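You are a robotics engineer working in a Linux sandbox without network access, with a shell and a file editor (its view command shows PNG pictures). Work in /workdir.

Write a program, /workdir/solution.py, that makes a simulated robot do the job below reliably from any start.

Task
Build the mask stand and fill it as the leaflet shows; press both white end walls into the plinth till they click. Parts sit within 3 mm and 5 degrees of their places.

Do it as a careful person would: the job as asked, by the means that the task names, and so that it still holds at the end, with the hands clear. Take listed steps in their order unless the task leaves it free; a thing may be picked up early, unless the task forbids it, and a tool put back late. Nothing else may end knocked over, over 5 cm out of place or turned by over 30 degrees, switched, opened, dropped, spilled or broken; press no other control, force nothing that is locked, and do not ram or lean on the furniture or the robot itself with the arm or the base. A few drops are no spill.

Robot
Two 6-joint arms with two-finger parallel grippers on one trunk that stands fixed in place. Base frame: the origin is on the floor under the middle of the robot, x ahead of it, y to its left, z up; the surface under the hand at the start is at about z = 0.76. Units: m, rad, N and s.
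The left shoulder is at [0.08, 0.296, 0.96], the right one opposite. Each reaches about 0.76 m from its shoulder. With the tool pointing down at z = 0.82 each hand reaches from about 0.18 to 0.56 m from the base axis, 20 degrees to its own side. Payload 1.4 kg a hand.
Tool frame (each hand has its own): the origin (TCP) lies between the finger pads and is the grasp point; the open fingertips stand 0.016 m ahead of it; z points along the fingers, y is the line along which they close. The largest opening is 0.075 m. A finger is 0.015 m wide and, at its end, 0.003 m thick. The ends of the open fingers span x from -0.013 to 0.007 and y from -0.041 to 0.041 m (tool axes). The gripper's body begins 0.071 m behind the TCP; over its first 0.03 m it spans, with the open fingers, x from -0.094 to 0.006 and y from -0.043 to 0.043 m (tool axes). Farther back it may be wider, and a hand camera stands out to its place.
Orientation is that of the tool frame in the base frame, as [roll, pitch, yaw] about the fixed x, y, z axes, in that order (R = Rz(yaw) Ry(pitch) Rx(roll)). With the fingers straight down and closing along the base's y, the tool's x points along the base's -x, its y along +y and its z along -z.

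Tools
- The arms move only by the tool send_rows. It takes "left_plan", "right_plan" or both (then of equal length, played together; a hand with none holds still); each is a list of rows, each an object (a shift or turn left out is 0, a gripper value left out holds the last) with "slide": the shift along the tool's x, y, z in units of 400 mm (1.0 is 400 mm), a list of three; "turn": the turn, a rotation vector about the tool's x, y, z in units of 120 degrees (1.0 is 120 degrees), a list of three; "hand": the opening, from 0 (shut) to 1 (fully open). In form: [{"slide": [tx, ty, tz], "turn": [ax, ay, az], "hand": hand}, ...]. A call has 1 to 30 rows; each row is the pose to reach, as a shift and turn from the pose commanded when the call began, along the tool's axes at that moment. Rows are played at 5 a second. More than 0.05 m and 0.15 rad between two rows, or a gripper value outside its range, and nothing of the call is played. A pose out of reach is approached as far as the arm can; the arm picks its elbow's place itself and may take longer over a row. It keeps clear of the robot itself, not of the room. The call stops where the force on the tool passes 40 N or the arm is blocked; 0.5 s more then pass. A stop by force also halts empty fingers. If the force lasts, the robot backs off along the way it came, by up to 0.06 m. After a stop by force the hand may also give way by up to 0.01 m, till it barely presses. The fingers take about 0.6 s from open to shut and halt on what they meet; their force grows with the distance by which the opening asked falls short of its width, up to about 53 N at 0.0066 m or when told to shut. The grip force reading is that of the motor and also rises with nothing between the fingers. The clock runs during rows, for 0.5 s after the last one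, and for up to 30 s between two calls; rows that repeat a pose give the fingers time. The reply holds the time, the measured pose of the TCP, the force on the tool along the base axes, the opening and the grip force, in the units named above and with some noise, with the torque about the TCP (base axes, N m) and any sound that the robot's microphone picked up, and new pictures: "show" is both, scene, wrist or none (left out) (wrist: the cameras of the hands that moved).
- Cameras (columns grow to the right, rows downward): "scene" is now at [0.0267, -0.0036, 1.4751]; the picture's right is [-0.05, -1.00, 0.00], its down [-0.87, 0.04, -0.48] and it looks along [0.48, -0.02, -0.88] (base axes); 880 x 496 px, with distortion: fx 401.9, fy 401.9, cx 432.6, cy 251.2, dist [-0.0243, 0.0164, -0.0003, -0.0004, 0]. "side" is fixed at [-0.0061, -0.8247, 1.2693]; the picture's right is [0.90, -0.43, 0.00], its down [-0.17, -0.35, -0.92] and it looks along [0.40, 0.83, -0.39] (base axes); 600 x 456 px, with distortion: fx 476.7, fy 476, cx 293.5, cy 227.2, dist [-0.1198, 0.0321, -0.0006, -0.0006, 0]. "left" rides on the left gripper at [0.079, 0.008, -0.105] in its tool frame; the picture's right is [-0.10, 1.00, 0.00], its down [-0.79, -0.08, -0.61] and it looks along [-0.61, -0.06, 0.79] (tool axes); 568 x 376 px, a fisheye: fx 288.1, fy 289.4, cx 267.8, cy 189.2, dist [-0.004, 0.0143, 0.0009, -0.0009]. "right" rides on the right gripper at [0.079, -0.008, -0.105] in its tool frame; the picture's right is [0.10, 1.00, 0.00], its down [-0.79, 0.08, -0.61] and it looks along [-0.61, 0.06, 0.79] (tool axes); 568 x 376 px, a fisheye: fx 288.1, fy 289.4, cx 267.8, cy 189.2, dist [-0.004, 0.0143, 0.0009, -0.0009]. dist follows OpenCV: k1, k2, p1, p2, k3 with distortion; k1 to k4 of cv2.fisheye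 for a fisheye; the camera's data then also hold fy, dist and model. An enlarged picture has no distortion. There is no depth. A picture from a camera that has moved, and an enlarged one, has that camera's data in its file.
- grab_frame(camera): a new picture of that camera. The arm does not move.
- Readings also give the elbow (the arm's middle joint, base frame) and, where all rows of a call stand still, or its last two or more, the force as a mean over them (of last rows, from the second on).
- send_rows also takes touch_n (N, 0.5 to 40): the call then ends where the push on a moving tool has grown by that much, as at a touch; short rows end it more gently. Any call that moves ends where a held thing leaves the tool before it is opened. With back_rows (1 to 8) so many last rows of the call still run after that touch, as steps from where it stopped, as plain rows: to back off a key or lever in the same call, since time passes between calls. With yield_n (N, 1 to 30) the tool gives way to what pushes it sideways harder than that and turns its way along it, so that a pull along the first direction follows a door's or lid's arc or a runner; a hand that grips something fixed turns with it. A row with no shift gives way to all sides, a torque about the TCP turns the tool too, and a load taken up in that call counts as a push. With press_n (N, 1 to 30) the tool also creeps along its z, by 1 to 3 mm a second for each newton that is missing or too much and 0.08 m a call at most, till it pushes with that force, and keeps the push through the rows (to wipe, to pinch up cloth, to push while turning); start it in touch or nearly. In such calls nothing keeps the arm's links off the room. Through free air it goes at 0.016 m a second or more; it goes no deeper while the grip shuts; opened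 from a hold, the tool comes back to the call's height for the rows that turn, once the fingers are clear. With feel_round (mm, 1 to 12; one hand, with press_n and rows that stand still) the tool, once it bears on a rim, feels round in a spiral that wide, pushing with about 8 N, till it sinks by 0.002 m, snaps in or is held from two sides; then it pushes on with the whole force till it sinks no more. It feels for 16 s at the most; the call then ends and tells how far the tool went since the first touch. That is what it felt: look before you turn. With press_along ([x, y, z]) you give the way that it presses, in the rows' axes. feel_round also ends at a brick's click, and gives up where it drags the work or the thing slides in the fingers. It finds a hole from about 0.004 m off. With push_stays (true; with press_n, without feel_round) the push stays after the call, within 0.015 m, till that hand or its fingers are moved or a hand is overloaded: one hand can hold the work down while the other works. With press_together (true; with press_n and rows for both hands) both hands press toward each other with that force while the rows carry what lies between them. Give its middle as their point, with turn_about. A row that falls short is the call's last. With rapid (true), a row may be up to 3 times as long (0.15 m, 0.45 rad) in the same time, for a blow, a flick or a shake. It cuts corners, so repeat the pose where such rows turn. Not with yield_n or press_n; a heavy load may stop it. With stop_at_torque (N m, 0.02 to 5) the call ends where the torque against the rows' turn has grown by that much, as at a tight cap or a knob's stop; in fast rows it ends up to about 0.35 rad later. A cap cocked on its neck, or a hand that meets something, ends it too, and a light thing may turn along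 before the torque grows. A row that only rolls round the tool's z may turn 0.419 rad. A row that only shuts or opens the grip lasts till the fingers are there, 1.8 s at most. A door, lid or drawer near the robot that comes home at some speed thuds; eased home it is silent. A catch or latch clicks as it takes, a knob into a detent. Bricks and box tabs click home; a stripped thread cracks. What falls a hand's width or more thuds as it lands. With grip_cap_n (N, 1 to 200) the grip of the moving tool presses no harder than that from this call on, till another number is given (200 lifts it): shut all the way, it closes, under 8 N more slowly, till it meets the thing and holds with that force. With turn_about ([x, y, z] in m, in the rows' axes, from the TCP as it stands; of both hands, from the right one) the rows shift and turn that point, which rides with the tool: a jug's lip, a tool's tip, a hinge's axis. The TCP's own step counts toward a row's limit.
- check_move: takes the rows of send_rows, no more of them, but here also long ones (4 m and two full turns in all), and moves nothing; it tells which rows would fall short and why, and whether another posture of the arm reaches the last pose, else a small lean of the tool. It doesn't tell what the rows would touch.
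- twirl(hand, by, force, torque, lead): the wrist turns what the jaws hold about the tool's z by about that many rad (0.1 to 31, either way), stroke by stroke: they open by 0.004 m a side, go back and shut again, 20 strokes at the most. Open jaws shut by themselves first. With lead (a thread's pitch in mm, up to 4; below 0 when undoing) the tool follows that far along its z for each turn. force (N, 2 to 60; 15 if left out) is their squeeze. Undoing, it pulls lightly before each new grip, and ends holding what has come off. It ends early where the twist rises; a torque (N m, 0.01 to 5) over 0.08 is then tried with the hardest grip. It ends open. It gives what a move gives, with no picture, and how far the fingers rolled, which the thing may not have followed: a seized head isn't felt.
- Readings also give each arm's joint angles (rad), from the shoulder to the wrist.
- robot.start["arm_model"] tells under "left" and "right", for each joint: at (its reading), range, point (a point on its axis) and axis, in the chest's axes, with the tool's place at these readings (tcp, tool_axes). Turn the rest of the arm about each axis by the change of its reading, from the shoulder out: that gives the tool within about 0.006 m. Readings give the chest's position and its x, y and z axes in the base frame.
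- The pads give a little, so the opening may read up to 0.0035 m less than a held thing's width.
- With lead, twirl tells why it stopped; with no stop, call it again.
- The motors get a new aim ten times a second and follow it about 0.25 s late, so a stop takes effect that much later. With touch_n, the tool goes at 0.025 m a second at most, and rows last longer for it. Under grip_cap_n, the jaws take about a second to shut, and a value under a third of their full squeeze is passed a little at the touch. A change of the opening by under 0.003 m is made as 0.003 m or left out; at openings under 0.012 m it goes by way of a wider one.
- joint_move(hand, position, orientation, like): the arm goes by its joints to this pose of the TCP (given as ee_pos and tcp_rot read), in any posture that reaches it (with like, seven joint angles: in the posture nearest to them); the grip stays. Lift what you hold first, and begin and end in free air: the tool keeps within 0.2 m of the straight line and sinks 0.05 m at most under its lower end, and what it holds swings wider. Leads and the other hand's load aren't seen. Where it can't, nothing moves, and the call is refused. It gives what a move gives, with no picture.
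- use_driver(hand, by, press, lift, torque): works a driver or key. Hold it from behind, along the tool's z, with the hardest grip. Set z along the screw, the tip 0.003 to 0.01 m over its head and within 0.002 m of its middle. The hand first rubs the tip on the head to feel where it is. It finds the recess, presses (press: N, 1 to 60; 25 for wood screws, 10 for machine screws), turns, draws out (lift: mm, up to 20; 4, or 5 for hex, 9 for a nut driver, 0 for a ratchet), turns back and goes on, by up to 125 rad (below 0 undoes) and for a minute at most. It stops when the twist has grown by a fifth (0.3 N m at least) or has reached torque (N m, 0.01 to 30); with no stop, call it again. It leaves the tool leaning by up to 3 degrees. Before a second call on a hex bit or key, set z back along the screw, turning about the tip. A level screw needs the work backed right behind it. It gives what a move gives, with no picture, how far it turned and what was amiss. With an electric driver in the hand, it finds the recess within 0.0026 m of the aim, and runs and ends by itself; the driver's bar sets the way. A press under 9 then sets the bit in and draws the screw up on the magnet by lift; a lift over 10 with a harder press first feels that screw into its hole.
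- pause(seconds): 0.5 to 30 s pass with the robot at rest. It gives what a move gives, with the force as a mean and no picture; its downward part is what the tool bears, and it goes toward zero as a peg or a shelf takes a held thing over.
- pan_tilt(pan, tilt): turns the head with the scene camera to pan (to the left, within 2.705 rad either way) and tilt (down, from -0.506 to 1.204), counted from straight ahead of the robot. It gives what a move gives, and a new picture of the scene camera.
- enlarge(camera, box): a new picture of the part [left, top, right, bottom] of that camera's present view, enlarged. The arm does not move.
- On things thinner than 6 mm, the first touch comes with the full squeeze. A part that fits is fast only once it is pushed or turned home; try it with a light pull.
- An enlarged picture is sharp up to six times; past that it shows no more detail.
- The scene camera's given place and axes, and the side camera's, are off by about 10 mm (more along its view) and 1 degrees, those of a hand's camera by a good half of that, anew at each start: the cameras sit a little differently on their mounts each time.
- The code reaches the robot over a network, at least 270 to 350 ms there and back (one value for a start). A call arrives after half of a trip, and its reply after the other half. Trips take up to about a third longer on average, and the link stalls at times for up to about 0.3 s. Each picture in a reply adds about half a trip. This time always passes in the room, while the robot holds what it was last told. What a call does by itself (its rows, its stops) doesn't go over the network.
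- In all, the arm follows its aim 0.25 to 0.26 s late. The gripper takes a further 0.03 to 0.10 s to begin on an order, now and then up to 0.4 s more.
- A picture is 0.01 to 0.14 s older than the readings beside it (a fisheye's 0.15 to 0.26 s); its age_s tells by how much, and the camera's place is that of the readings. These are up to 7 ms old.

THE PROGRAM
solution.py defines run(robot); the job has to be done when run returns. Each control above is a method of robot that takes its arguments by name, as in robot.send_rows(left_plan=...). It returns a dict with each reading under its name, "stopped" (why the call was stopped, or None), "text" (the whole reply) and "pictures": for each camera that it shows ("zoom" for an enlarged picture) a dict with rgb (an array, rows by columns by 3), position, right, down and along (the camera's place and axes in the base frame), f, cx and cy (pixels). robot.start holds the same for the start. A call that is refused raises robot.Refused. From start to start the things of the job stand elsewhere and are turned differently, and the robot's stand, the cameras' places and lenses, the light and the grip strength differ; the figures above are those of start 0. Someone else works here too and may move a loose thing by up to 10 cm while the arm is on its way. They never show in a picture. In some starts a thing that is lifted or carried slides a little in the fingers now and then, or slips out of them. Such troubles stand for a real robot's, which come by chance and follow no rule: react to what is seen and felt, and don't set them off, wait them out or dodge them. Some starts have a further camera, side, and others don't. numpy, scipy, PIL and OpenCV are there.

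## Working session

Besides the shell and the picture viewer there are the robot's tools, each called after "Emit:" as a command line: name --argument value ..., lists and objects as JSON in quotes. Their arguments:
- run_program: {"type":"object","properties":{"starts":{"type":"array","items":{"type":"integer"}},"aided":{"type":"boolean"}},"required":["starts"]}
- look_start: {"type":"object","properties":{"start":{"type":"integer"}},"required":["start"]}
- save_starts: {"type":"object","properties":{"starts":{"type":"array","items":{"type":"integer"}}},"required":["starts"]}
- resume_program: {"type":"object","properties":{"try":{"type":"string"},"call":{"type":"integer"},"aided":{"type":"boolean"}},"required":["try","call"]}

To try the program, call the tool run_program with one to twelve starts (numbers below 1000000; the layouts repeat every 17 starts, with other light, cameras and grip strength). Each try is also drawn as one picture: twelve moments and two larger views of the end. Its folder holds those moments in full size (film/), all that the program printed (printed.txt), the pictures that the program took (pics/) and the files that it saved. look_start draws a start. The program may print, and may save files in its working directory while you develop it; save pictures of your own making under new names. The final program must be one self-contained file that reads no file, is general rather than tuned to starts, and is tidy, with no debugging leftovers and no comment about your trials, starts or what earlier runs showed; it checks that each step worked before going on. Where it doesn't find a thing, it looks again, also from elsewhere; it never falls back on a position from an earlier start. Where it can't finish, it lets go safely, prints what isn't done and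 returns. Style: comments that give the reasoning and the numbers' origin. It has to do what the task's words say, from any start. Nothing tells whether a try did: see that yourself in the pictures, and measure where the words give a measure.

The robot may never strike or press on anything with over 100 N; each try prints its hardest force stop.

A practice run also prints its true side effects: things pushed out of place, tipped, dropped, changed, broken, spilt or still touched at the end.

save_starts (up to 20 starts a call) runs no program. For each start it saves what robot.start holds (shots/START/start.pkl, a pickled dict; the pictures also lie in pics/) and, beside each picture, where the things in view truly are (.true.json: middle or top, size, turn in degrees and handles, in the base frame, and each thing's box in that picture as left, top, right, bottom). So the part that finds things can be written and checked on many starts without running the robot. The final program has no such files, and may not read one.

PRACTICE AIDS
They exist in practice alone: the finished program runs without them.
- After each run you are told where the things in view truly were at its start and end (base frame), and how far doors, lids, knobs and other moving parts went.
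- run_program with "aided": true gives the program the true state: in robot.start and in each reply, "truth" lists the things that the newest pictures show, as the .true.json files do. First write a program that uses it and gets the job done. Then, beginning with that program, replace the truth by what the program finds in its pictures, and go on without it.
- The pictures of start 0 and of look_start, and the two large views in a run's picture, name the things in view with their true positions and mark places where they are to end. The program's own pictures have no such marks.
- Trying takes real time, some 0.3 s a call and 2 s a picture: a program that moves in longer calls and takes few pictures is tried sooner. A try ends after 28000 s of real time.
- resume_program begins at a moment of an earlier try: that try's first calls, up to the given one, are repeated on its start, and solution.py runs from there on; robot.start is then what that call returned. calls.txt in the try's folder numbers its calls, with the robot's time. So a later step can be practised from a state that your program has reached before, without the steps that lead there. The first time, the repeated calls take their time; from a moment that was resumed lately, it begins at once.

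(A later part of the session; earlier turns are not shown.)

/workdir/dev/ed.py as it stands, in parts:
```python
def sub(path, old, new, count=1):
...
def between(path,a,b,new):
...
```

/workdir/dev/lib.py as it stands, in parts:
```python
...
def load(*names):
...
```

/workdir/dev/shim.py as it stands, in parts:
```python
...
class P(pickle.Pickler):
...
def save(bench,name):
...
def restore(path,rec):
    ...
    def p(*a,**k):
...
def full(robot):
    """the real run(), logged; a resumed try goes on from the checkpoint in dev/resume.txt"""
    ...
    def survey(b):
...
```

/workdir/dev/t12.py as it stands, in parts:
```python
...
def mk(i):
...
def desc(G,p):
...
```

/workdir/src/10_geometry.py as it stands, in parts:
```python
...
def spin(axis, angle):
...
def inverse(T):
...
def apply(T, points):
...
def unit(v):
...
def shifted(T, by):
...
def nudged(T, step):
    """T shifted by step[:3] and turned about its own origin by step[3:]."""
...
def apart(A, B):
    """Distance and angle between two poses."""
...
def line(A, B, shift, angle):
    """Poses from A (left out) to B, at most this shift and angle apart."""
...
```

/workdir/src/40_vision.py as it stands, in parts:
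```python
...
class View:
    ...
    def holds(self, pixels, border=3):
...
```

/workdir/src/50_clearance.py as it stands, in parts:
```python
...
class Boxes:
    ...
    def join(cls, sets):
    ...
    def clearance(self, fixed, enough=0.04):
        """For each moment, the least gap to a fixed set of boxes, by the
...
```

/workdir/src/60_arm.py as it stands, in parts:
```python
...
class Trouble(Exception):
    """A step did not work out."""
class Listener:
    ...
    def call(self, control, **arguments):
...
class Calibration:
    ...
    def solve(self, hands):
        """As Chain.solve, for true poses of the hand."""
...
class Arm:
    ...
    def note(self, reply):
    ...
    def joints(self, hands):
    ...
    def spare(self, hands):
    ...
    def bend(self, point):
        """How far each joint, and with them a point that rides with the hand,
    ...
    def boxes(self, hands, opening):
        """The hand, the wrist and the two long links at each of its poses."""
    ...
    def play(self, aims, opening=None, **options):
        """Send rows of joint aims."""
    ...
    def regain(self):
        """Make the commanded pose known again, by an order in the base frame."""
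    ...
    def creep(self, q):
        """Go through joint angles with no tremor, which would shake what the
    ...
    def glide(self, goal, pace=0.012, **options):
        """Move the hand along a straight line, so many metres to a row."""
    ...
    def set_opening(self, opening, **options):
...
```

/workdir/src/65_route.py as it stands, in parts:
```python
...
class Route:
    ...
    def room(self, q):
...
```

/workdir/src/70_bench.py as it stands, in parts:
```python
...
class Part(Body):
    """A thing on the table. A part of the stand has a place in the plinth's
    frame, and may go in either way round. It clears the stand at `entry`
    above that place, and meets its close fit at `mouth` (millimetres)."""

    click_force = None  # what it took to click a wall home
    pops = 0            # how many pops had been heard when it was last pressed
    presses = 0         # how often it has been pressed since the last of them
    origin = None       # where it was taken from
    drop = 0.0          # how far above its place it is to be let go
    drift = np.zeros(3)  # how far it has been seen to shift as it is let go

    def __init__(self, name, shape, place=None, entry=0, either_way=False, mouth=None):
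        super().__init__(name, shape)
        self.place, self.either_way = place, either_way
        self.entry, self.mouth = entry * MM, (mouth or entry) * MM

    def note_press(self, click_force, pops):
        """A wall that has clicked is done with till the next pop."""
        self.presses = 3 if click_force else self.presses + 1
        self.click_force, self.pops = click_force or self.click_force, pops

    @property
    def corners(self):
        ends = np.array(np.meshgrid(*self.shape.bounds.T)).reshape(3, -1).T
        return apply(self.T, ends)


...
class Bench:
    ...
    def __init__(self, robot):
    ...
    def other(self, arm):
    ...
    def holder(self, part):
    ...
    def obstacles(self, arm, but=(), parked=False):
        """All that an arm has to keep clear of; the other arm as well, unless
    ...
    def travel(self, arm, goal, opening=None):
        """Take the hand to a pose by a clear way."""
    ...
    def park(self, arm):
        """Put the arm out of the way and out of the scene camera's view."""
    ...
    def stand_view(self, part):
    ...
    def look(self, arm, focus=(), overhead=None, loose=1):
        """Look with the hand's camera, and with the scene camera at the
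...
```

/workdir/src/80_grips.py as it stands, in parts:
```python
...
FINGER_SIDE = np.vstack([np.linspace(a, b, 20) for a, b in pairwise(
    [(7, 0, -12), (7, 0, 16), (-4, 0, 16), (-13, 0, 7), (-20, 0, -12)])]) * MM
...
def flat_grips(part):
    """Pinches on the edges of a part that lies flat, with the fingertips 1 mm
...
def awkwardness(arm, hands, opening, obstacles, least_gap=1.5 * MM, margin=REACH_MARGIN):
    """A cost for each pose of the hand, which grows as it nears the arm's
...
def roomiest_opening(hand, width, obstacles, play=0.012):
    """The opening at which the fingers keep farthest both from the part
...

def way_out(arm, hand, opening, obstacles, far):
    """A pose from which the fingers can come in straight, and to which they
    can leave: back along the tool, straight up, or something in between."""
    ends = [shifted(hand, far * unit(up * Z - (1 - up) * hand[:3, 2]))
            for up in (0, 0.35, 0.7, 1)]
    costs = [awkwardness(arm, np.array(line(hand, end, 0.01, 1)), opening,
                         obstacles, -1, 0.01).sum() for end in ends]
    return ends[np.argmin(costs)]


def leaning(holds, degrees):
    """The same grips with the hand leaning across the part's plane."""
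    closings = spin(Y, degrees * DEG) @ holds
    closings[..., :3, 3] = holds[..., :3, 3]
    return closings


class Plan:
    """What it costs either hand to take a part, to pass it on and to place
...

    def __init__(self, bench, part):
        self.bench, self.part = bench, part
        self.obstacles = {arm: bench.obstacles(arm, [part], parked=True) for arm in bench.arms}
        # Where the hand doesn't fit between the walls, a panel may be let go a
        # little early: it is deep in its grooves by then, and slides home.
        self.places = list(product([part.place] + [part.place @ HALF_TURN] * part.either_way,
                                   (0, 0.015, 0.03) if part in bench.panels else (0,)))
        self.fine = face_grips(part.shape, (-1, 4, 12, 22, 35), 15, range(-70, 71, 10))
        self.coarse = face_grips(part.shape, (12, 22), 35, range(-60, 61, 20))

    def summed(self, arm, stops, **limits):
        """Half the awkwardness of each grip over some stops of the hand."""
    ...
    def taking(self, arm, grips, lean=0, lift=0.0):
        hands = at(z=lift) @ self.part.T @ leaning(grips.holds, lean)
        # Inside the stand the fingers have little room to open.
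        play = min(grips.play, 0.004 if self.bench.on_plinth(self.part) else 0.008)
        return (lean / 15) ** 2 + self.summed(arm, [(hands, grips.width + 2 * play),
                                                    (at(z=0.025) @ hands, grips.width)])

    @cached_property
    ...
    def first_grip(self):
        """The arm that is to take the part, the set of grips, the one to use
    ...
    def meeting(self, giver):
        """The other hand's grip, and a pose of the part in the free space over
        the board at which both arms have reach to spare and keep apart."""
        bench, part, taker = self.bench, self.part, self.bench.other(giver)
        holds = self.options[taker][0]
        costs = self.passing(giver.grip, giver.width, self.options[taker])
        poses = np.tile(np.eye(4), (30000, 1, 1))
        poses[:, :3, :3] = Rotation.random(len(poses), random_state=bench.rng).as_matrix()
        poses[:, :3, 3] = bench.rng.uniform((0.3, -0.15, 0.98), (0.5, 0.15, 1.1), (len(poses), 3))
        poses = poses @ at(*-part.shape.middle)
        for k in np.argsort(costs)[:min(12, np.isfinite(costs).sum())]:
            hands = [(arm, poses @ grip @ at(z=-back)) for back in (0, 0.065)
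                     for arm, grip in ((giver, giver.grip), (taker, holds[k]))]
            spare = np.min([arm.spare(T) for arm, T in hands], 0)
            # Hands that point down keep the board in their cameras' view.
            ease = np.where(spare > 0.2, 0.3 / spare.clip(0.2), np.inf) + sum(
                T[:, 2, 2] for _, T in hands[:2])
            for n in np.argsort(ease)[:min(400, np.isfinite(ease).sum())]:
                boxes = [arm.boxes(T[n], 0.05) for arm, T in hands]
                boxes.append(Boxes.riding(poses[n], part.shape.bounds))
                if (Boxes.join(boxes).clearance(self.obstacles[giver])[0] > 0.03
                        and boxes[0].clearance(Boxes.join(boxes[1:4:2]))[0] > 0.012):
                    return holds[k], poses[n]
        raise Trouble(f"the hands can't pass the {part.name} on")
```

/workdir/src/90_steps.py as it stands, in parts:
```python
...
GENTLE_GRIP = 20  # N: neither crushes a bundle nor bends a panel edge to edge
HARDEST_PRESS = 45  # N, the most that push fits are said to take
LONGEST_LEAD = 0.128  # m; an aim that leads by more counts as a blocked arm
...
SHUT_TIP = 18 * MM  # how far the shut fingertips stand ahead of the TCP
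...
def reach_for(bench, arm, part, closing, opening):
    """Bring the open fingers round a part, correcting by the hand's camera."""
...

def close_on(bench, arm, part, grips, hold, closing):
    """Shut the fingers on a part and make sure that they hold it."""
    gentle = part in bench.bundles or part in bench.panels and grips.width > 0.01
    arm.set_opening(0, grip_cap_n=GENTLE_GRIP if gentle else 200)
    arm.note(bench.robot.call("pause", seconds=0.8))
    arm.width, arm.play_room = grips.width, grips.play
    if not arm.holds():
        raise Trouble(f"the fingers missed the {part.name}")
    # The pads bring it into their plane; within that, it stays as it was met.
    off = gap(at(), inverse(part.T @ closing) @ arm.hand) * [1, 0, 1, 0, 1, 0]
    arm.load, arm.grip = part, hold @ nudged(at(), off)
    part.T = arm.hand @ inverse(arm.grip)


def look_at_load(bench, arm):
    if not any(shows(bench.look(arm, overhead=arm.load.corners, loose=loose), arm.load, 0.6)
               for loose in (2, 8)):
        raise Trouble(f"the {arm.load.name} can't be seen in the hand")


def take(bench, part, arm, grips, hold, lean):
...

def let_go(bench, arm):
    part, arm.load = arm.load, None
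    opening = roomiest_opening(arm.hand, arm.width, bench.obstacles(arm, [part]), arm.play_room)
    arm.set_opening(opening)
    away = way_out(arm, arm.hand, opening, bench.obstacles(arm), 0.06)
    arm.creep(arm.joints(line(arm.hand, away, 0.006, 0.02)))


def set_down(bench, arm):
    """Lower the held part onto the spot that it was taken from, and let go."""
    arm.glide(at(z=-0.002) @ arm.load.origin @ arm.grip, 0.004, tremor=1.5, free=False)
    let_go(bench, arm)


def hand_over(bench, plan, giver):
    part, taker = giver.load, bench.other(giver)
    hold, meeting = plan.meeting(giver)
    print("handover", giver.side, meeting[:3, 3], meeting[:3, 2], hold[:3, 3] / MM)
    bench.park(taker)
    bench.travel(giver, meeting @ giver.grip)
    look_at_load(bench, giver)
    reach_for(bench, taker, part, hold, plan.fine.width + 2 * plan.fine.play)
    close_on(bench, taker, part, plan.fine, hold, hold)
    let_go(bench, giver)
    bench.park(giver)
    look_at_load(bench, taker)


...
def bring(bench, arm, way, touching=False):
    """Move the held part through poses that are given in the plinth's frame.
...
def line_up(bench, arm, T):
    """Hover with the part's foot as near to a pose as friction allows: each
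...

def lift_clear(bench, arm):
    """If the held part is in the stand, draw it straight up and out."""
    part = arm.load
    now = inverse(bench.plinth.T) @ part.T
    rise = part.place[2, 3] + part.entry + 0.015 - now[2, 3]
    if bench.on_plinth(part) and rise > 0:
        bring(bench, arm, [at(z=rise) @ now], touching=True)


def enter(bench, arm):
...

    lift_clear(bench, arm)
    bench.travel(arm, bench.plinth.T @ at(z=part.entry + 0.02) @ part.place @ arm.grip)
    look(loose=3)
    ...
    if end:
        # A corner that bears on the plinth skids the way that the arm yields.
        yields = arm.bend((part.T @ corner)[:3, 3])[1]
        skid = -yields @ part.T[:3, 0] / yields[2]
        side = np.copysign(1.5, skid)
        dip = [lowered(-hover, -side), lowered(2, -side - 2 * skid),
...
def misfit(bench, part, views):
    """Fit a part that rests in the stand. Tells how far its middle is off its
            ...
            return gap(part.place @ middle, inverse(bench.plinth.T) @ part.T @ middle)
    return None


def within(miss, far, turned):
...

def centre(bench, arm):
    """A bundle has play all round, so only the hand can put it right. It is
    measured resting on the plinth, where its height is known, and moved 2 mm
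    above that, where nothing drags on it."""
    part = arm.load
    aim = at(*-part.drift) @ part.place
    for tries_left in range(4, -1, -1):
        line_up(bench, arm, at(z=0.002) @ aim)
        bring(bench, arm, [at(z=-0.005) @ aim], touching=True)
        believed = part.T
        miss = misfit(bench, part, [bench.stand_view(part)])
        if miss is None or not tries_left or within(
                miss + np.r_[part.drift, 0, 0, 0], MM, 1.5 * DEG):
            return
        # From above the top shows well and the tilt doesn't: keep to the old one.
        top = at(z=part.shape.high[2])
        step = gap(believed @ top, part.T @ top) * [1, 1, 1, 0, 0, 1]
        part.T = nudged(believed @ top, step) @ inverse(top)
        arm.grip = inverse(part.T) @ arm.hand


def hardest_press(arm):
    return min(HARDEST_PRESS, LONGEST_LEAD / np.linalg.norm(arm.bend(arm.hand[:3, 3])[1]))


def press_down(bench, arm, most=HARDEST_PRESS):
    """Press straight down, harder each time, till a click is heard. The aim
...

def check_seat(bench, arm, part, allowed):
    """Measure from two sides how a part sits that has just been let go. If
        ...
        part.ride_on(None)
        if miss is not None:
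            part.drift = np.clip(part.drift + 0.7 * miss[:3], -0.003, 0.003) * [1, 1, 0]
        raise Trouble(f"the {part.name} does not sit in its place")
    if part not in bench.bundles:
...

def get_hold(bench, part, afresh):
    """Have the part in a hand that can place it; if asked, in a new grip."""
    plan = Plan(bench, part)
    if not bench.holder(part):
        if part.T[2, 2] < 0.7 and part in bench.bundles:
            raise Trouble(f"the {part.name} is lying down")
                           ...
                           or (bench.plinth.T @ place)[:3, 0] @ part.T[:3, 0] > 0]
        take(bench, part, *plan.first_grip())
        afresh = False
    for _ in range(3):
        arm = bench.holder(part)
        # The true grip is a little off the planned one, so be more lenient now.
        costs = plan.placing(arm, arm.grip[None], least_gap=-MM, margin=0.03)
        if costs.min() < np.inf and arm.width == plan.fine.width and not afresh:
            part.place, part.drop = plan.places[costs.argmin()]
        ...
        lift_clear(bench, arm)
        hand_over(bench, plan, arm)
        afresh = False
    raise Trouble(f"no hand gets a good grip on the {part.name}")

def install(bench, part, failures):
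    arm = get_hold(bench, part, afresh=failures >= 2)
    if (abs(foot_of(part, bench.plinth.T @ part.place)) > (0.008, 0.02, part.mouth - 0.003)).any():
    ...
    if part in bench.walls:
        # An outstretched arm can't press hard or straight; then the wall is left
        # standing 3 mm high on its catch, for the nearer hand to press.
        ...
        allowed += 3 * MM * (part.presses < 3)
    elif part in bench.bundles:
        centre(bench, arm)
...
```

```bash
cd /workdir/runs/032_start44; sed -n '/^== t=940/,/^trouble/p' log.txt | cut -c1-200; ls cp*; ls ../032_start59/cp*; cat ../../dev/t12.py; cat ../../src/20_kinematics.py | sed -n 1,84p
```

```text
== t=940 ['blue bundle']
plan blue bundle 3.8
trouble the left arm can't reach that far
cp_016.pkl
cp_077.pkl
cp_146.pkl
cp_190.pkl
cp_234.pkl
cp_302.pkl
cp_351.pkl
cp_356.pkl
cp_361.pkl
cp_366.pkl
cp_371.pkl
cp_376.pkl
../032_start59/cp_015.pkl
../032_start59/cp_104.pkl
../032_start59/cp_178.pkl
../032_start59/cp_230.pkl
../032_start59/cp_275.pkl
../032_start59/cp_333.pkl
../032_start59/cp_369.pkl
../032_start59/cp_437.pkl
../032_start59/cp_486.pkl
../032_start59/cp_563.pkl
../032_start59/cp_608.pkl
../032_start59/cp_613.pkl
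../032_start59/cp_618.pkl
../032_start59/cp_623.pkl
../032_start59/cp_628.pkl
../032_start59/cp_633.pkl
from shim import *
def mk(i):
    class R: 
        start=pickle.load(open(f'/workdir/shots/{i}/start.pkl','rb')); Refused=Exception
    b=Bench(R()); from_truth(b,i); return b
def desc(G,p):
    z=G[:3,2]
    if abs(G[0,1])<.7: return 'flat%s y%.0f sl%.0f'%('Y' if abs(G[1,1])>.7 else 'Z',G[1,3]/MM,np.degrees(np.arccos(abs(z[0]))))
    return 'y%.0f d%.0f sl%.0f'%(G[1,3]/MM,(p.shape.high[2]-G[2,3])/MM,np.degrees(np.arctan2(z[1],-z[2])))
def one(i):
    b=mk(i); out=[]; t=time.time(); cost=[]; lib.print=lambda *a:cost.append(a[-1])
    for p in b.parts:
        g=b.plinth.T@p.place
        if p.T[2,2]<.9 and p in b.bundles: out.append('lying')
        else:
          try:
            pl=Plan(b,p); arm,grips,hold,lean=pl.first_grip(); s=arm.side[0]+cost[-1]
            for _ in range(2):
                if grips.width==pl.fine.width and pl.placing(arm,hold[None]).min()<np.inf: break
                s+=' '+desc(hold,p)+(' lean%d'%lean if lean else '')
                arm.grip,arm.width=hold,grips.width; hold,M=pl.meeting(arm); arm=b.other(arm); grips=pl.fine; lean=0; s+=' > '+arm.side[0]+' '+desc(hold,p)
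            out.append(s)
          except Trouble as e: out.append(str(e)[:14])
        p.T=g
    return '%d '%i+' | '.join(out)+' %.0fs'%(time.time()-t)
if __name__=='__main__':
    from multiprocessing import Pool
    print('\n'.join(Pool(4).map(one,map(int,sys.argv[1:]),1)))


# ------------------------------------------------------------- kinematics

class Chain:
    """The joints of one arm, as robot.start["arm_model"] gives them.

    A swivel carries three parallel hinges (shoulder, elbow, wrist), then come
    a sideways hinge and the roll, whose axes cross. So the joint angles of a
    tool pose follow in closed form, for many poses at once.
    """

    USED = [0, 1, 3, 4, 5, 6]  # the model's third joint is a locked dummy

    def __init__(self, model, chest):
        self.rest = np.array(model["at"])[self.USED]
        self.limits = np.array(model["range"])[self.USED]
        self.points = apply(chest, np.array(model["point"])[self.USED])
        self.axes = unit(np.array(model["axis"])[self.USED] @ chest[:3, :3].T)
        axes = Rotation.from_matrix(np.array(model["tool_axes"]).T)
        self.tool = chest @ pose(axes.as_matrix(), model["tcp"])
        self.shoulder = self.points[1]
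        roll, axis = self.points[5], self.axes[5]
        self.cross = roll + axis * ((self.points[4] - roll) @ axis)
        self.cross_in_tool = apply(inverse(self.tool), self.cross)

    def forward(self, q):
        """The tool's pose for each row of joint angles."""
        T = self.tool
        turns = (np.reshape(q, (-1, 6)) - self.rest).T
        for point, axis, angle in zip(self.points[::-1], self.axes[::-1],
                                      turns[::-1]):
            step = np.tile(np.eye(4), (len(angle), 1, 1))
            step[:, :3, :3] = Rotation.from_rotvec(np.outer(angle, axis)).as_matrix()
            step[:, :3, 3] = point - step[:, :3, :3] @ point
            T = step @ T
        return T

    def jacobian(self, q):
        """How the tool is nudged by a turn of each joint."""
        here, *there = self.forward(q + 1e-4 * np.eye(7, 6, -1))
        return np.array([gap(here, T) for T in there]).T / 1e-4

    def solve(self, poses):
        """Joint angles, and the places of elbow, wrist and axis crossing."""
        T = np.asarray(poses).reshape(-1, 4, 4)
        swivel, hinge = self.axes[0], self.axes[1]
        base, shoulder, elbow, wrist = self.points[:4]
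        level = np.array([1.0, 1.0, 0.0])
        cross = T[:, :3, 3] + T[:, :3, :3] @ self.cross_in_tool
        q0 = angle_about(swivel, (self.cross - base) * level,
                         (cross - base) * level)
        # Everything else is worked out with the swivel turned back.
        ahead = rotated(T[:, :3, 2], swivel, -q0)
        side = rotated(T[:, :3, 0], swivel, -q0)
        aim = base + rotated(cross - base, swivel, -q0)
        pitch = angle_about(hinge, np.cross(hinge, self.tool[:3, 2]),
                            np.cross(hinge, ahead))
        aim = aim - rotated(self.cross - wrist, hinge, pitch) - shoulder
        upper, fore = elbow - shoulder, wrist - elbow
        a, b = np.linalg.norm(upper), np.linalg.norm(fore)
        cosine = (np.sum(aim ** 2, 1) - a * a - b * b) / (2 * a * b)
        bend = angle_about(hinge, upper, fore)
        q2 = np.sign(bend) * np.arccos(np.clip(cosine, -1, 1)) - bend
        q1 = angle_about(hinge, upper + rotated(fore, hinge, q2), aim)
        q3 = wrapped(pitch - q1 - q2)
        sideways = rotated(self.axes[4], hinge, pitch)
        q4 = angle_about(sideways, rotated(self.tool[:3, 2], hinge, pitch),
                         ahead)
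        rolled = rotated(rotated(self.tool[:3, 0], hinge, pitch), sideways, q4)
        q5 = angle_about(ahead * np.sign(self.axes[5] @ self.tool[:3, 2]),
                         rolled, side)
        signs = np.r_[1, np.sign(self.axes[1:4] @ hinge), 1, 1]
        q = self.rest + np.stack([q0, q1, q2, q3, q4, q5], 1) * signs
        q[:, 5] = wrapped(q[:, 5])
        links = [shoulder + rotated(upper, hinge, q1), shoulder + aim]
        links = [base + rotated(p - base, swivel, q0) for p in links]
        return q, np.stack(links + [cross], 1)

    def spare(self, q):
        """The least distance (rad) to a joint's limit; below 0 out of reach.
        A nearly straight elbow follows badly, so that counts as a limit too."""
        slack = np.minimum(q - self.limits[:, 0], self.limits[:, 1] - q)
        return np.minimum(slack.min(1), q[:, 2] - 0.45)
```

```bash
cd /workdir/dev; cat > t25.py <<'E'
from t12 import *
b=restore('/workdir/runs/032_start44/cp_351.pkl',None); p=b.bundles[1]
for a in b.arms: a.leftover*=0
pl=Plan(b,p); arm,grips,hold,lean=pl.first_grip(); print(arm.side,desc(hold,p),lean,p.T[:3,3]); H=p.T@leaning(hold,lean)
print('q',arm.calibration.solve(H[None])[0],arm.spare([H]), arm.chain.limits.T)
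ob=b.obstacles(arm)
for up in (0,.35,.7,1):
    end=shifted(H,.065*unit(up*Z-(1-up)*H[:3,2])); L=np.array(line(H,end,.01,1)); print(up,arm.spare(L),arm.boxes(L,.05).clearance(ob)/MM)
b=restore('/workdir/runs/032_start59/cp_608.pkl',None); p=b.rail
for a in b.arms: a.leftover*=0
print(p.T, apply(p.T,p.shape.middle), b.leaflet.T[:3,3])
pl=Plan(b,p)
for g in flat_grips(p):
  for a in b.arms:
    H=at(z=.006)@p.T@g.holds; sp=np.minimum(a.spare(H),a.spare(at(z=.025)@H)); room=a.boxes(H,g.width+2*min(g.play,.008)).clearance(pl.obstacles[a]); c=pl.taking(a,g,0,.006)
    k=np.argsort(-np.minimum(sp*.05,room))[:4]
    print(a.side,round(g.width/MM),np.isfinite(c).sum(),[(desc(g.holds[i],p),round(sp[i],2),round(room[i]/MM,1)) for i in k])
E
python3 t25.py
```

```text
plan blue bundle 3.8
left y15 d4 sl-60 0 [0.62 0.07 0.77]
q [[ 0.21  1.17  0.67  0.86  0.62 -0.99]] [0.22] [[-2.58 -1.54  0.03 -1.54  0.03 -2.06]
 [ 3.02  2.06  3.05  1.54  3.11  2.06]]
0 [ 0.21  0.19  0.17  0.14  0.1   0.05 -0.03] [ 9.    9.    9.    9.    9.    9.79 14.44]
0.35 [ 0.2   0.17  0.13  0.08  0.02 -0.1  -0.19] [ 8.98  8.97  8.95 10.46 17.59 24.72 31.85]
0.7 [ 0.19  0.15  0.1   0.03 -0.09 -0.19 -0.19] [ 8.97  8.93  8.9  17.45 26.33 35.21 40.  ]
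1 [ 0.18  0.14  0.08  0.   -0.19 -0.19 -0.19] [ 8.96  8.91  9.79 19.08 28.37 37.65 40.  ]
[[ 0.01  0.07  1.    0.65]
 [-0.01  1.   -0.07 -0.27]
 [-1.   -0.01  0.02  0.76]
 [ 0.    0.    0.    1.  ]] [ 0.67 -0.27  0.76] [ 0.74 -0.14  0.76]
left 44 0 [('flatZ y74 sl30', np.float64(-0.21), np.float64(1.6)), ('flatZ y75 sl20', np.float64(-0.21), np.float64(2.4)), ('flatZ y76 sl10', np.float64(-0.21), np.float64(3.3)), ('flatZ y77 sl0', np.float64(-0.21), np.float64(4.0))]
right 44 0 [('flatZ y15 sl20', np.float64(-0.2), np.float64(0.5)), ('flatZ y9 sl30', np.float64(-0.2), np.float64(1.3)), ('flatZ y10 sl20', np.float64(-0.2), np.float64(1.9)), ('flatZ y11 sl10', np.float64(-0.2), np.float64(2.2))]
left 12 0 [('flatY y-112 sl0', np.float64(-0.21), np.float64(-1.9)), ('flatY y-112 sl10', np.float64(-0.21), np.float64(-2.5)), ('flatY y-112 sl30', np.float64(-0.21), np.float64(-3.0)), ('flatY y-112 sl20', np.float64(-0.21), np.float64(-2.8))]
right 12 0 [('flatY y-112 sl40', np.float64(0.87), np.float64(1.5)), ('flatY y-112 sl30', np.float64(0.49), np.float64(0.4)), ('flatY y112 sl40', np.float64(0.57), np.float64(-4.7)), ('flatY y-112 sl50', np.float64(1.13), np.float64(-8.3))]
```

```bash
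cd /workdir; ls runs/032_start59/film | tail -3; python3 - <<'E'
from PIL import Image
import glob
im=Image.open('/workdir/runs/032_start59/film.png'); print(im.size)
w,h=im.size
im.crop((0,int(h*.55),w,h)).resize((1100,int(1100*h*.45/w))).save('/workdir/v/a.png')
E
```

```text
09_1254s.png
10_1468s.png
11_1684s.png
(1280, 1000)
```

View /workdir/v/a.png

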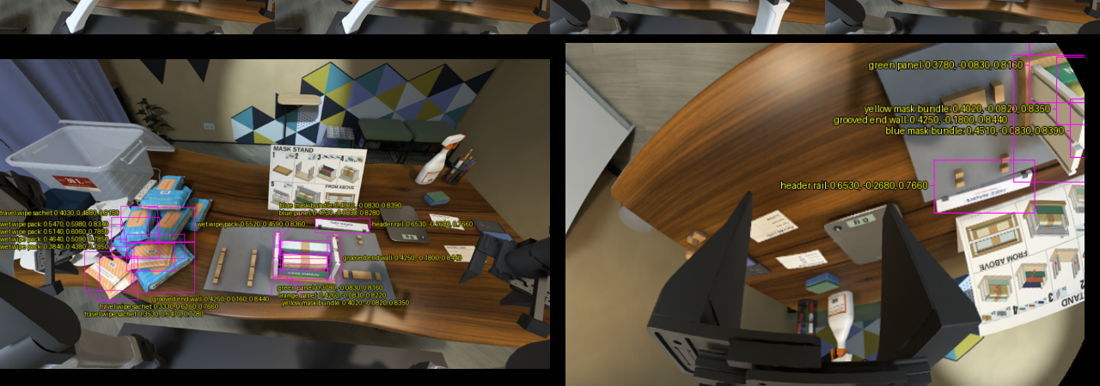

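```bash
cd /workdir/dev; cat ed.py; cat > e1.py <<'E'
from ed import *
f='90_steps.py'
sub(f,'''        # A corner that bears on the plinth skids the way that the arm yields.
        yields = arm.bend((part.T @ corner)[:3, 3])[1]
        skid = -yields @ part.T[:3, 0] / yields[2]
''','''        # A corner that bears on the plinth skids the way that the arm yields;
        # friction holds back about 40 % of that.
        yields = arm.bend((part.T @ corner)[:3, 3])[1]
        skid = 0.6 * yields @ part.T[:3, 0] / yields[2]
''')
between(f,'def centre(bench, arm):','def hardest_press','''def centre(bench, arm):
    """A bundle has play all round, so only the hand can put it right. It may
    rock as it is let go, so it is measured with the fingers open. If it is
    off, it is lifted by 2 mm, where nothing drags on it, and moved."""
    part, aim = arm.load, arm.load.place
    for allowed in (1.0, 1.0, 1.3, 1.3, 1.6, np.inf):
        line_up(bench, arm, at(z=0.002) @ aim)
        bring(bench, arm, [at(z=-0.004) @ aim], touching=True)
        open_up(bench, arm)
        miss = misfit(bench, part, [bench.stand_view(part)])
        if miss is None or within(miss, allowed * MM, 2 * allowed * DEG):
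            return
        # Part of each miss is chance, so only 70 % of it is made up for.
        aim = nudged(aim, -0.7 * miss * [1, 1, 0, 0, 0, 1])
        shut_on(bench, arm, part)


''')
between(f,'def close_on(','def look_at_load','''def shut_on(bench, arm, part):
    """Shut the fingers on a part and make sure that they hold it."""
    gentle = part in bench.bundles or part in bench.panels and arm.width > 0.01
    arm.set_opening(0, grip_cap_n=GENTLE_GRIP if gentle else 200)
    arm.note(bench.robot.call("pause", seconds=0.8))
    if not arm.holds():
        raise Trouble(f"the fingers missed the {part.name}")
    arm.load, part.T = part, arm.hand @ inverse(arm.grip)


def close_on(bench, arm, part, grips, hold, closing):
    """Take a grip. The pads bring the part into their plane; within that, it
    stays as it was met."""
    off = gap(at(), inverse(part.T @ closing) @ arm.hand) * [1, 0, 1, 0, 1, 0]
    arm.width, arm.play_room = grips.width, grips.play
    arm.grip = hold @ nudged(at(), off)
    shut_on(bench, arm, part)


''')
between(f,'def let_go(','def set_down','''def open_up(bench, arm):
    part, arm.load = arm.load, None
    arm.set_opening(roomiest_opening(arm.hand, arm.width, bench.obstacles(arm, [part]),
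                                     arm.play_room))


def let_go(bench, arm):
    if arm.load:
        open_up(bench, arm)
    away = way_out(arm, arm.hand, arm.opening, bench.obstacles(arm), 0.06)
    arm.creep(arm.joints(line(arm.hand, away, 0.006, 0.02)))


''')
sub(f,'''        if miss is not None:
            part.drift = np.clip(part.drift + 0.7 * miss[:3], -0.003, 0.003) * [1, 1, 0]
''','')
sub('70_bench.py','''    drift = np.zeros(3)  # how far it has been seen to shift as it is let go
''','')
between(f,'def press_down(','def check_seat','''def press_down(bench, arm, most):
    """Press straight down, harder each time, till a click is heard. The aim
    of each joint leads by just what the force bends it. Returns that force."""
    rest, lever = arm.q + arm.sag, -arm.bend(apply(arm.hand, [0, 0, SHUT_TIP]))[0]
    force, clicks = 0, bench.robot.heard["snap"]
    most = min(most, hardest_press(arm))
    for harder in np.r_[np.arange(12, most - 2, 4), most]:
        ramp = np.r_[np.linspace(force, harder, 4)[1:], harder, harder]
        force = harder
        with suppress(Trouble):  # the robot may stop a hard push by itself
            arm.play(rest + np.outer(ramp, lever))
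        print("push", round(force), arm.reply[arm.side + "_contact_force"], gap(arm.calibration.hands(rest - arm.sag)[0], arm.calibration.hands(arm.q)[0]) / np.repeat([MM, DEG], 3))
        if bench.robot.heard["snap"] > clicks or arm.adrift:
            break
    # Near its limit the arm may also give up its aim without a word.
    if arm.adrift or apart(arm.order, arm.read)[0] > 0.8 * LONGEST_LEAD:
        print("regain", round(force), arm.reply[arm.side + "_contact_force"])
        arm.regain()
    arm.play(np.array([rest] * 2))
    return force if bench.robot.heard["snap"] > clicks else None


def touching(point, turns):
    """Poses of the hand, so turned, with the lowest bit of its shut fingers on a point."""
    heights = FINGER_SIDE @ turns[:, 2, :3].T
    lowest = heights < heights.min(0) + 0.5 * MM
    hands = turns.copy()
    for hand, tip in zip(hands, lowest.T @ FINGER_SIDE / lowest.sum(0)[:, None]):
        hand[:3, 3] = point - hand[:3, :3] @ (tip + (SHUT_TIP - 16 * MM) * Z)
    return hands


def press_on(bench, wall, most, arms):
    """Press a wall down with the shut fingers of one of these arms. They bear
    on the floor of its notch: off its middle, it would take up to twice the force."""
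    leans = np.array(list(product((0, -8, 8, -16, 16), (0, -15, 15, -30, 30), (0, 180))))
    hands = wall.T @ touching(120 * MM * Z, np.array([
        spin(X, along) @ spin(Y, across) @ spin(Z, yaw) @ DOWN
        for along, across, yaw in leans * DEG]))
    costs = np.array([(leans[:, 0] / 12) ** 2 + (leans[:, 1] / 25) ** 2 + sum(
        awkwardness(arm, at(z=z) @ hands, 0, bench.obstacles(arm, [wall], parked=True))
        for z in (0.002, 0.03)) for arm in arms])
    if costs.min() == np.inf:
        raise Trouble(f"no hand can press on the {wall.name}")
    side, k = np.unravel_index(costs.argmin(), costs.shape)
    arm, spot = arms[side], inverse(wall.T) @ hands[k]
    bench.park(bench.other(arm))
    bench.travel(arm, at(z=0.03) @ hands[k], 0)
    bench.look(arm, [bench.plinth, wall], np.vstack([wall.corners, bench.plinth.corners]))
    for allowed in (0.7, 1.0, 1.3):
        arm.glide(at(z=0.016) @ wall.T @ spot, 0.005)
        if np.linalg.norm(gap(wall.T @ spot, arm.hand)[:2]) < allowed * MM:
            break
    arm.creep(arm.joints(line(arm.hand, at(z=-0.003) @ wall.T @ spot, 0.002, 0.01)))
    print("touch", arm.side, leans[k], gap(wall.T @ spot, arm.hand)[:3] / MM, round(hardest_press(arm)))
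    rest = arm.hand
    force = press_down(bench, arm, most)
    wall.note_press(force, bench.robot.heard["pop"])
    arm.creep(arm.joints(line(rest, at(z=0.03) @ rest, 0.005, 0.01)))
    print("again", wall.name, force)


def click_walls(bench):
    """See to it that both walls have clicked and stay so.

    A nudge at a wall's top can spring its catch. That is heard as a pop but
    can't be seen, so after a pop both walls are pressed again. A wall that is
    home stays silent; it is pressed harder only while a click is still owing.
    """
    heard = bench.robot.heard
    for _ in range(12):
        for wall in bench.walls:
            wall.presses *= wall.pops == heard["pop"]
        wall = min(bench.walls, key=lambda wall: wall.presses)
        owing = heard["snap"] - heard["pop"] < 2
        if wall.presses > (2 if owing else 0):
            return
        most = wall.click_force + 8 if wall.click_force and not wall.presses else HARDEST_PRESS
        arms = [bench.arms[wall.presses - 1]] if wall.presses else bench.arms
        try:
            press_on(bench, wall, most, arms)
        except Trouble as trouble:
            print("trouble", trouble)
            wall.note_press(None, heard["pop"])
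            survey(bench)


''')
sub(f,'''    return min(HARDEST_PRESS, LONGEST_LEAD / np.linalg.norm(arm.bend(arm.hand[:3, 3])[1]))''',
'''    return min(HARDEST_PRESS, LONGEST_LEAD / np.linalg.norm(arm.bend(arm.hand[:3, 3])[1]))''')
between(f,'''        # An outstretched arm can't press hard or straight;''','''    elif part in bench.bundles:''','''        # It is left standing on its catch, up to 3 mm high, to be pressed later.
        part.presses = 0
        allowed += 3 * MM
''')
sub(f,'''def get_hold(bench, part, afresh):
    """Have the part in a hand that can place it; if asked, in a new grip."""
    plan = Plan(bench, part)
''','''def get_hold(bench, part, failures):
    """Have the part in a hand that can place it. A grip in which it has
    failed twice is changed, if the other hand can take over."""
    plan = Plan(bench, part, failures)
    if bench.holder(part) and failures >= 2:
        with suppress(Trouble):
            hand_over(bench, plan, bench.holder(part))
''')
sub(f,'''        take(bench, part, *plan.first_grip())
        afresh = False
''','''        take(bench, part, *plan.first_grip())
''')
sub(f," and arm.width == plan.fine.width and not afresh:"," and arm.width == plan.fine.width:")
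sub(f,'''        hand_over(bench, plan, arm)
        afresh = False
''','''        hand_over(bench, plan, arm)
''')
sub(f,"get_hold(bench, part, afresh=failures >= 2)","get_hold(bench, part, failures)")
sub(f,'''    reach_for(bench, taker, part, hold, plan.fine.width + 2 * plan.fine.play)
''','''    reach_for(bench, taker, part, hold, plan.fine.width + 2 * plan.fine.play)
''')
f='80_grips.py'
between(f,'def way_out(','def leaning','''def way_out(arm, hand, opening, obstacles, far):
    """A pose from which the fingers can come in straight, and to which they
    can leave: back along the tool, straight up, or something in between. At
    the end of the arm's reach, a shorter way has to do."""
    for share in (1, 0.7, 0.45):
        ends = [shifted(hand, share * far * unit(up * Z - (1 - up) * hand[:3, 2]))
                for up in (0, 0.35, 0.7, 1)]
        costs = [awkwardness(arm, np.array(line(hand, end, 0.01, 1)), opening,
                             obstacles, -1, 0.04).sum() for end in ends]
        if min(costs) < np.inf:
            break
    return ends[np.argmin(costs)]


''')
sub(f,'''    def __init__(self, bench, part):
        self.bench, self.part = bench, part
''','''    def __init__(self, bench, part, failures=0):
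        self.bench, self.part, self.failures = bench, part, failures
''')
sub(f,'''        return (lean / 15) ** 2 + self.summed(arm, [(hands, grips.width + 2 * play),
                                                    (at(z=0.025) @ hands, grips.width)])
''','''        costs = self.summed(arm, [(hands, grips.width + 2 * play),
                                  (at(z=0.025) @ hands, grips.width)],
                            least_gap=-MM if lift else 1.5 * MM)
        # After failures, chance has a say, so that the same grip isn't tried for ever.
        return costs + (lean / 15) ** 2 + self.bench.rng.random(len(hands)) * self.failures / 2
''')
E
python3 e1.py; cat > walls.py <<'E'
import sys; sys.path.insert(0,'/workdir/dev')
import shim; from shim import *
def run(robot):
    real=lib.click_walls
    def cw(b): real(b); raise Trouble('walls only')
    lib.click_walls=cw; lib.ATTEMPTS=2
    full(robot)
E
cp walls.py ../solution.py; python3 t25.py 2>&1 | tail -4 | cut -c1-200; cat > t26.py <<'E'
from t12 import *
for i in (0,2,4,6,8,9,11,15,16):
    b=mk(i); out=[]
    for w in b.walls: w.T=b.plinth.T@w.place
    for wall in b.walls:
        leans = np.array(list(product((0, -8, 8, -16, 16), (0, -15, 15, -30, 30), (0, 180))))
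        hands = wall.T @ touching(120 * MM * Z, np.array([spin(X, along) @ spin(Y, across) @ spin(Z, yaw) @ DOWN for along, across, yaw in leans * DEG]))
        for arm in b.arms:
            c=(leans[:, 0] / 12) ** 2 + (leans[:, 1] / 25) ** 2 + sum(awkwardness(arm, at(z=z) @ hands, 0, b.obstacles(arm, [wall], parked=True)) for z in (0.002, 0.03))
            if c.min()<np.inf:
                k=c.argmin(); arm.q=arm.joints([hands[k]])[0]; out.append('%s/%s %s c%.1f F%.0f'%(wall.name[0],arm.side[0],leans[k],c[k],hardest_press(arm)))
    print(i,' | '.join(out))
E
python3 t26.py
```

```text
def sub(path, old, new, count=1):
    path='/workdir/src/'+path; s=open(path).read()
    assert old in s, (path, old[:60])
    open(path,'w').write(s.replace(old,new,count))
def between(path,a,b,new):
    path='/workdir/src/'+path; s=open(path).read(); i=s.index(a); j=s.index(b,i) if b else len(s)
    open(path,'w').write(s[:i]+new+s[j:])
left 44 0 [('flatZ y74 sl30', np.float64(-0.21), np.float64(1.6)), ('flatZ y75 sl20', np.float64(-0.21), np.float64(2.4)), ('flatZ y76 sl10', np.float64(-0.21), np.float64(3.3)), ('flatZ y77 sl0', np.
right 44 0 [('flatZ y15 sl20', np.float64(-0.2), np.float64(0.5)), ('flatZ y9 sl30', np.float64(-0.2), np.float64(1.3)), ('flatZ y10 sl20', np.float64(-0.2), np.float64(1.9)), ('flatZ y11 sl10', np.fl
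left 12 0 [('flatY y-112 sl0', np.float64(-0.21), np.float64(-1.9)), ('flatY y-112 sl10', np.float64(-0.21), np.float64(-2.5)), ('flatY y-112 sl30', np.float64(-0.21), np.float64(-3.0)), ('flatY y-112
right 12 2 [('flatY y-112 sl40', np.float64(0.87), np.float64(1.5)), ('flatY y-112 sl30', np.float64(0.49), np.float64(0.4)), ('flatY y112 sl40', np.float64(0.57), np.float64(-4.7)), ('flatY y-112 sl5
0 l/l [  0   0 180] c0.9 F45 | l/r [  0 -15   0] c1.2 F36 | r/l [ -8  15 180] c1.7 F28 | r/r [0 0 0] c0.8 F45
2 l/l [  0  15 180] c1.1 F42 | l/r [ -8 -30   0] c2.6 F20 | r/l [  0  30 180] c2.2 F24 | r/r [  0 -15   0] c1.2 F40
4 l/l [ 0 15  0] c1.3 F29 | l/r [-16 -30   0] c4.1 F17 | r/l [ -8  30 180] c2.9 F20 | r/r [ -8 -15   0] c1.5 F30
6 l/l [  0  15 180] c1.2 F39 | l/r [  0 -30   0] c2.1 F24 | r/l [ -8  30 180] c2.8 F20 | r/r [0 0 0] c1.1 F45
8 l/l [  0  15 180] c1.3 F36 | l/r [ -8 -15   0] c1.5 F29 | r/r [  0   0 180] c0.9 F42
9 l/l [ -8  15 180] c1.6 F28 | l/r [  0 -15   0] c1.3 F37 | r/r [  0   0 180] c0.8 F45
11 l/l [ -8  15 180] c1.6 F28 | l/r [  0 -30   0] c2.4 F25 | r/r [  0   0 180] c1.1 F37
15 l/l [0 0 0] c1.1 F37 | r/l [ -8  30 180] c2.5 F21 | r/r [ -8 -15   0] c1.6 F28
16 l/l [  0   0 180] c0.8 F45 | l/r [  0 -30   0] c2.2 F22 | r/l [  0  15 180] c1.1 F39 | r/r [0 0 0] c1.0 F45
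```

```bash
cd /workdir/dev; cat > e2.py <<'E'
from ed import *
f='90_steps.py'
sub(f,'''    if bench.holder(part) and failures >= 2:
        with suppress(Trouble):
            hand_over(bench, plan, bench.holder(part))
''','''    arm = bench.holder(part)
    if arm and failures >= 2 and (meeting := plan.meeting(arm)):
        hand_over(bench, plan, arm, *meeting)
''')
sub(f,'''    if not bench.holder(part):
        if part.T[2, 2]''','''    if not arm:
        if part.T[2, 2]''')
sub(f,'''        lift_clear(bench, arm)
        hand_over(bench, plan, arm)
''','''        if not (meeting := plan.meeting(arm)):
            break
        hand_over(bench, plan, arm, *meeting)
''')
sub(f,'''def hand_over(bench, plan, giver):
    part, taker = giver.load, bench.other(giver)
    hold, meeting = plan.meeting(giver)
''','''def hand_over(bench, plan, giver, hold, meeting):
    part, taker = giver.load, bench.other(giver)
    lift_clear(bench, giver)
''')
sub('80_grips.py','''        raise Trouble(f"the hands can't pass the {part.name} on")''','''        return None''')
sub('80_grips.py','''the board at which both arms have reach to spare and keep apart."""''','''the board at which both arms have reach to spare and keep apart; or None."""''')
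E
python3 e2.py; python3 -c "import shim"
```

```text
(no output)
```

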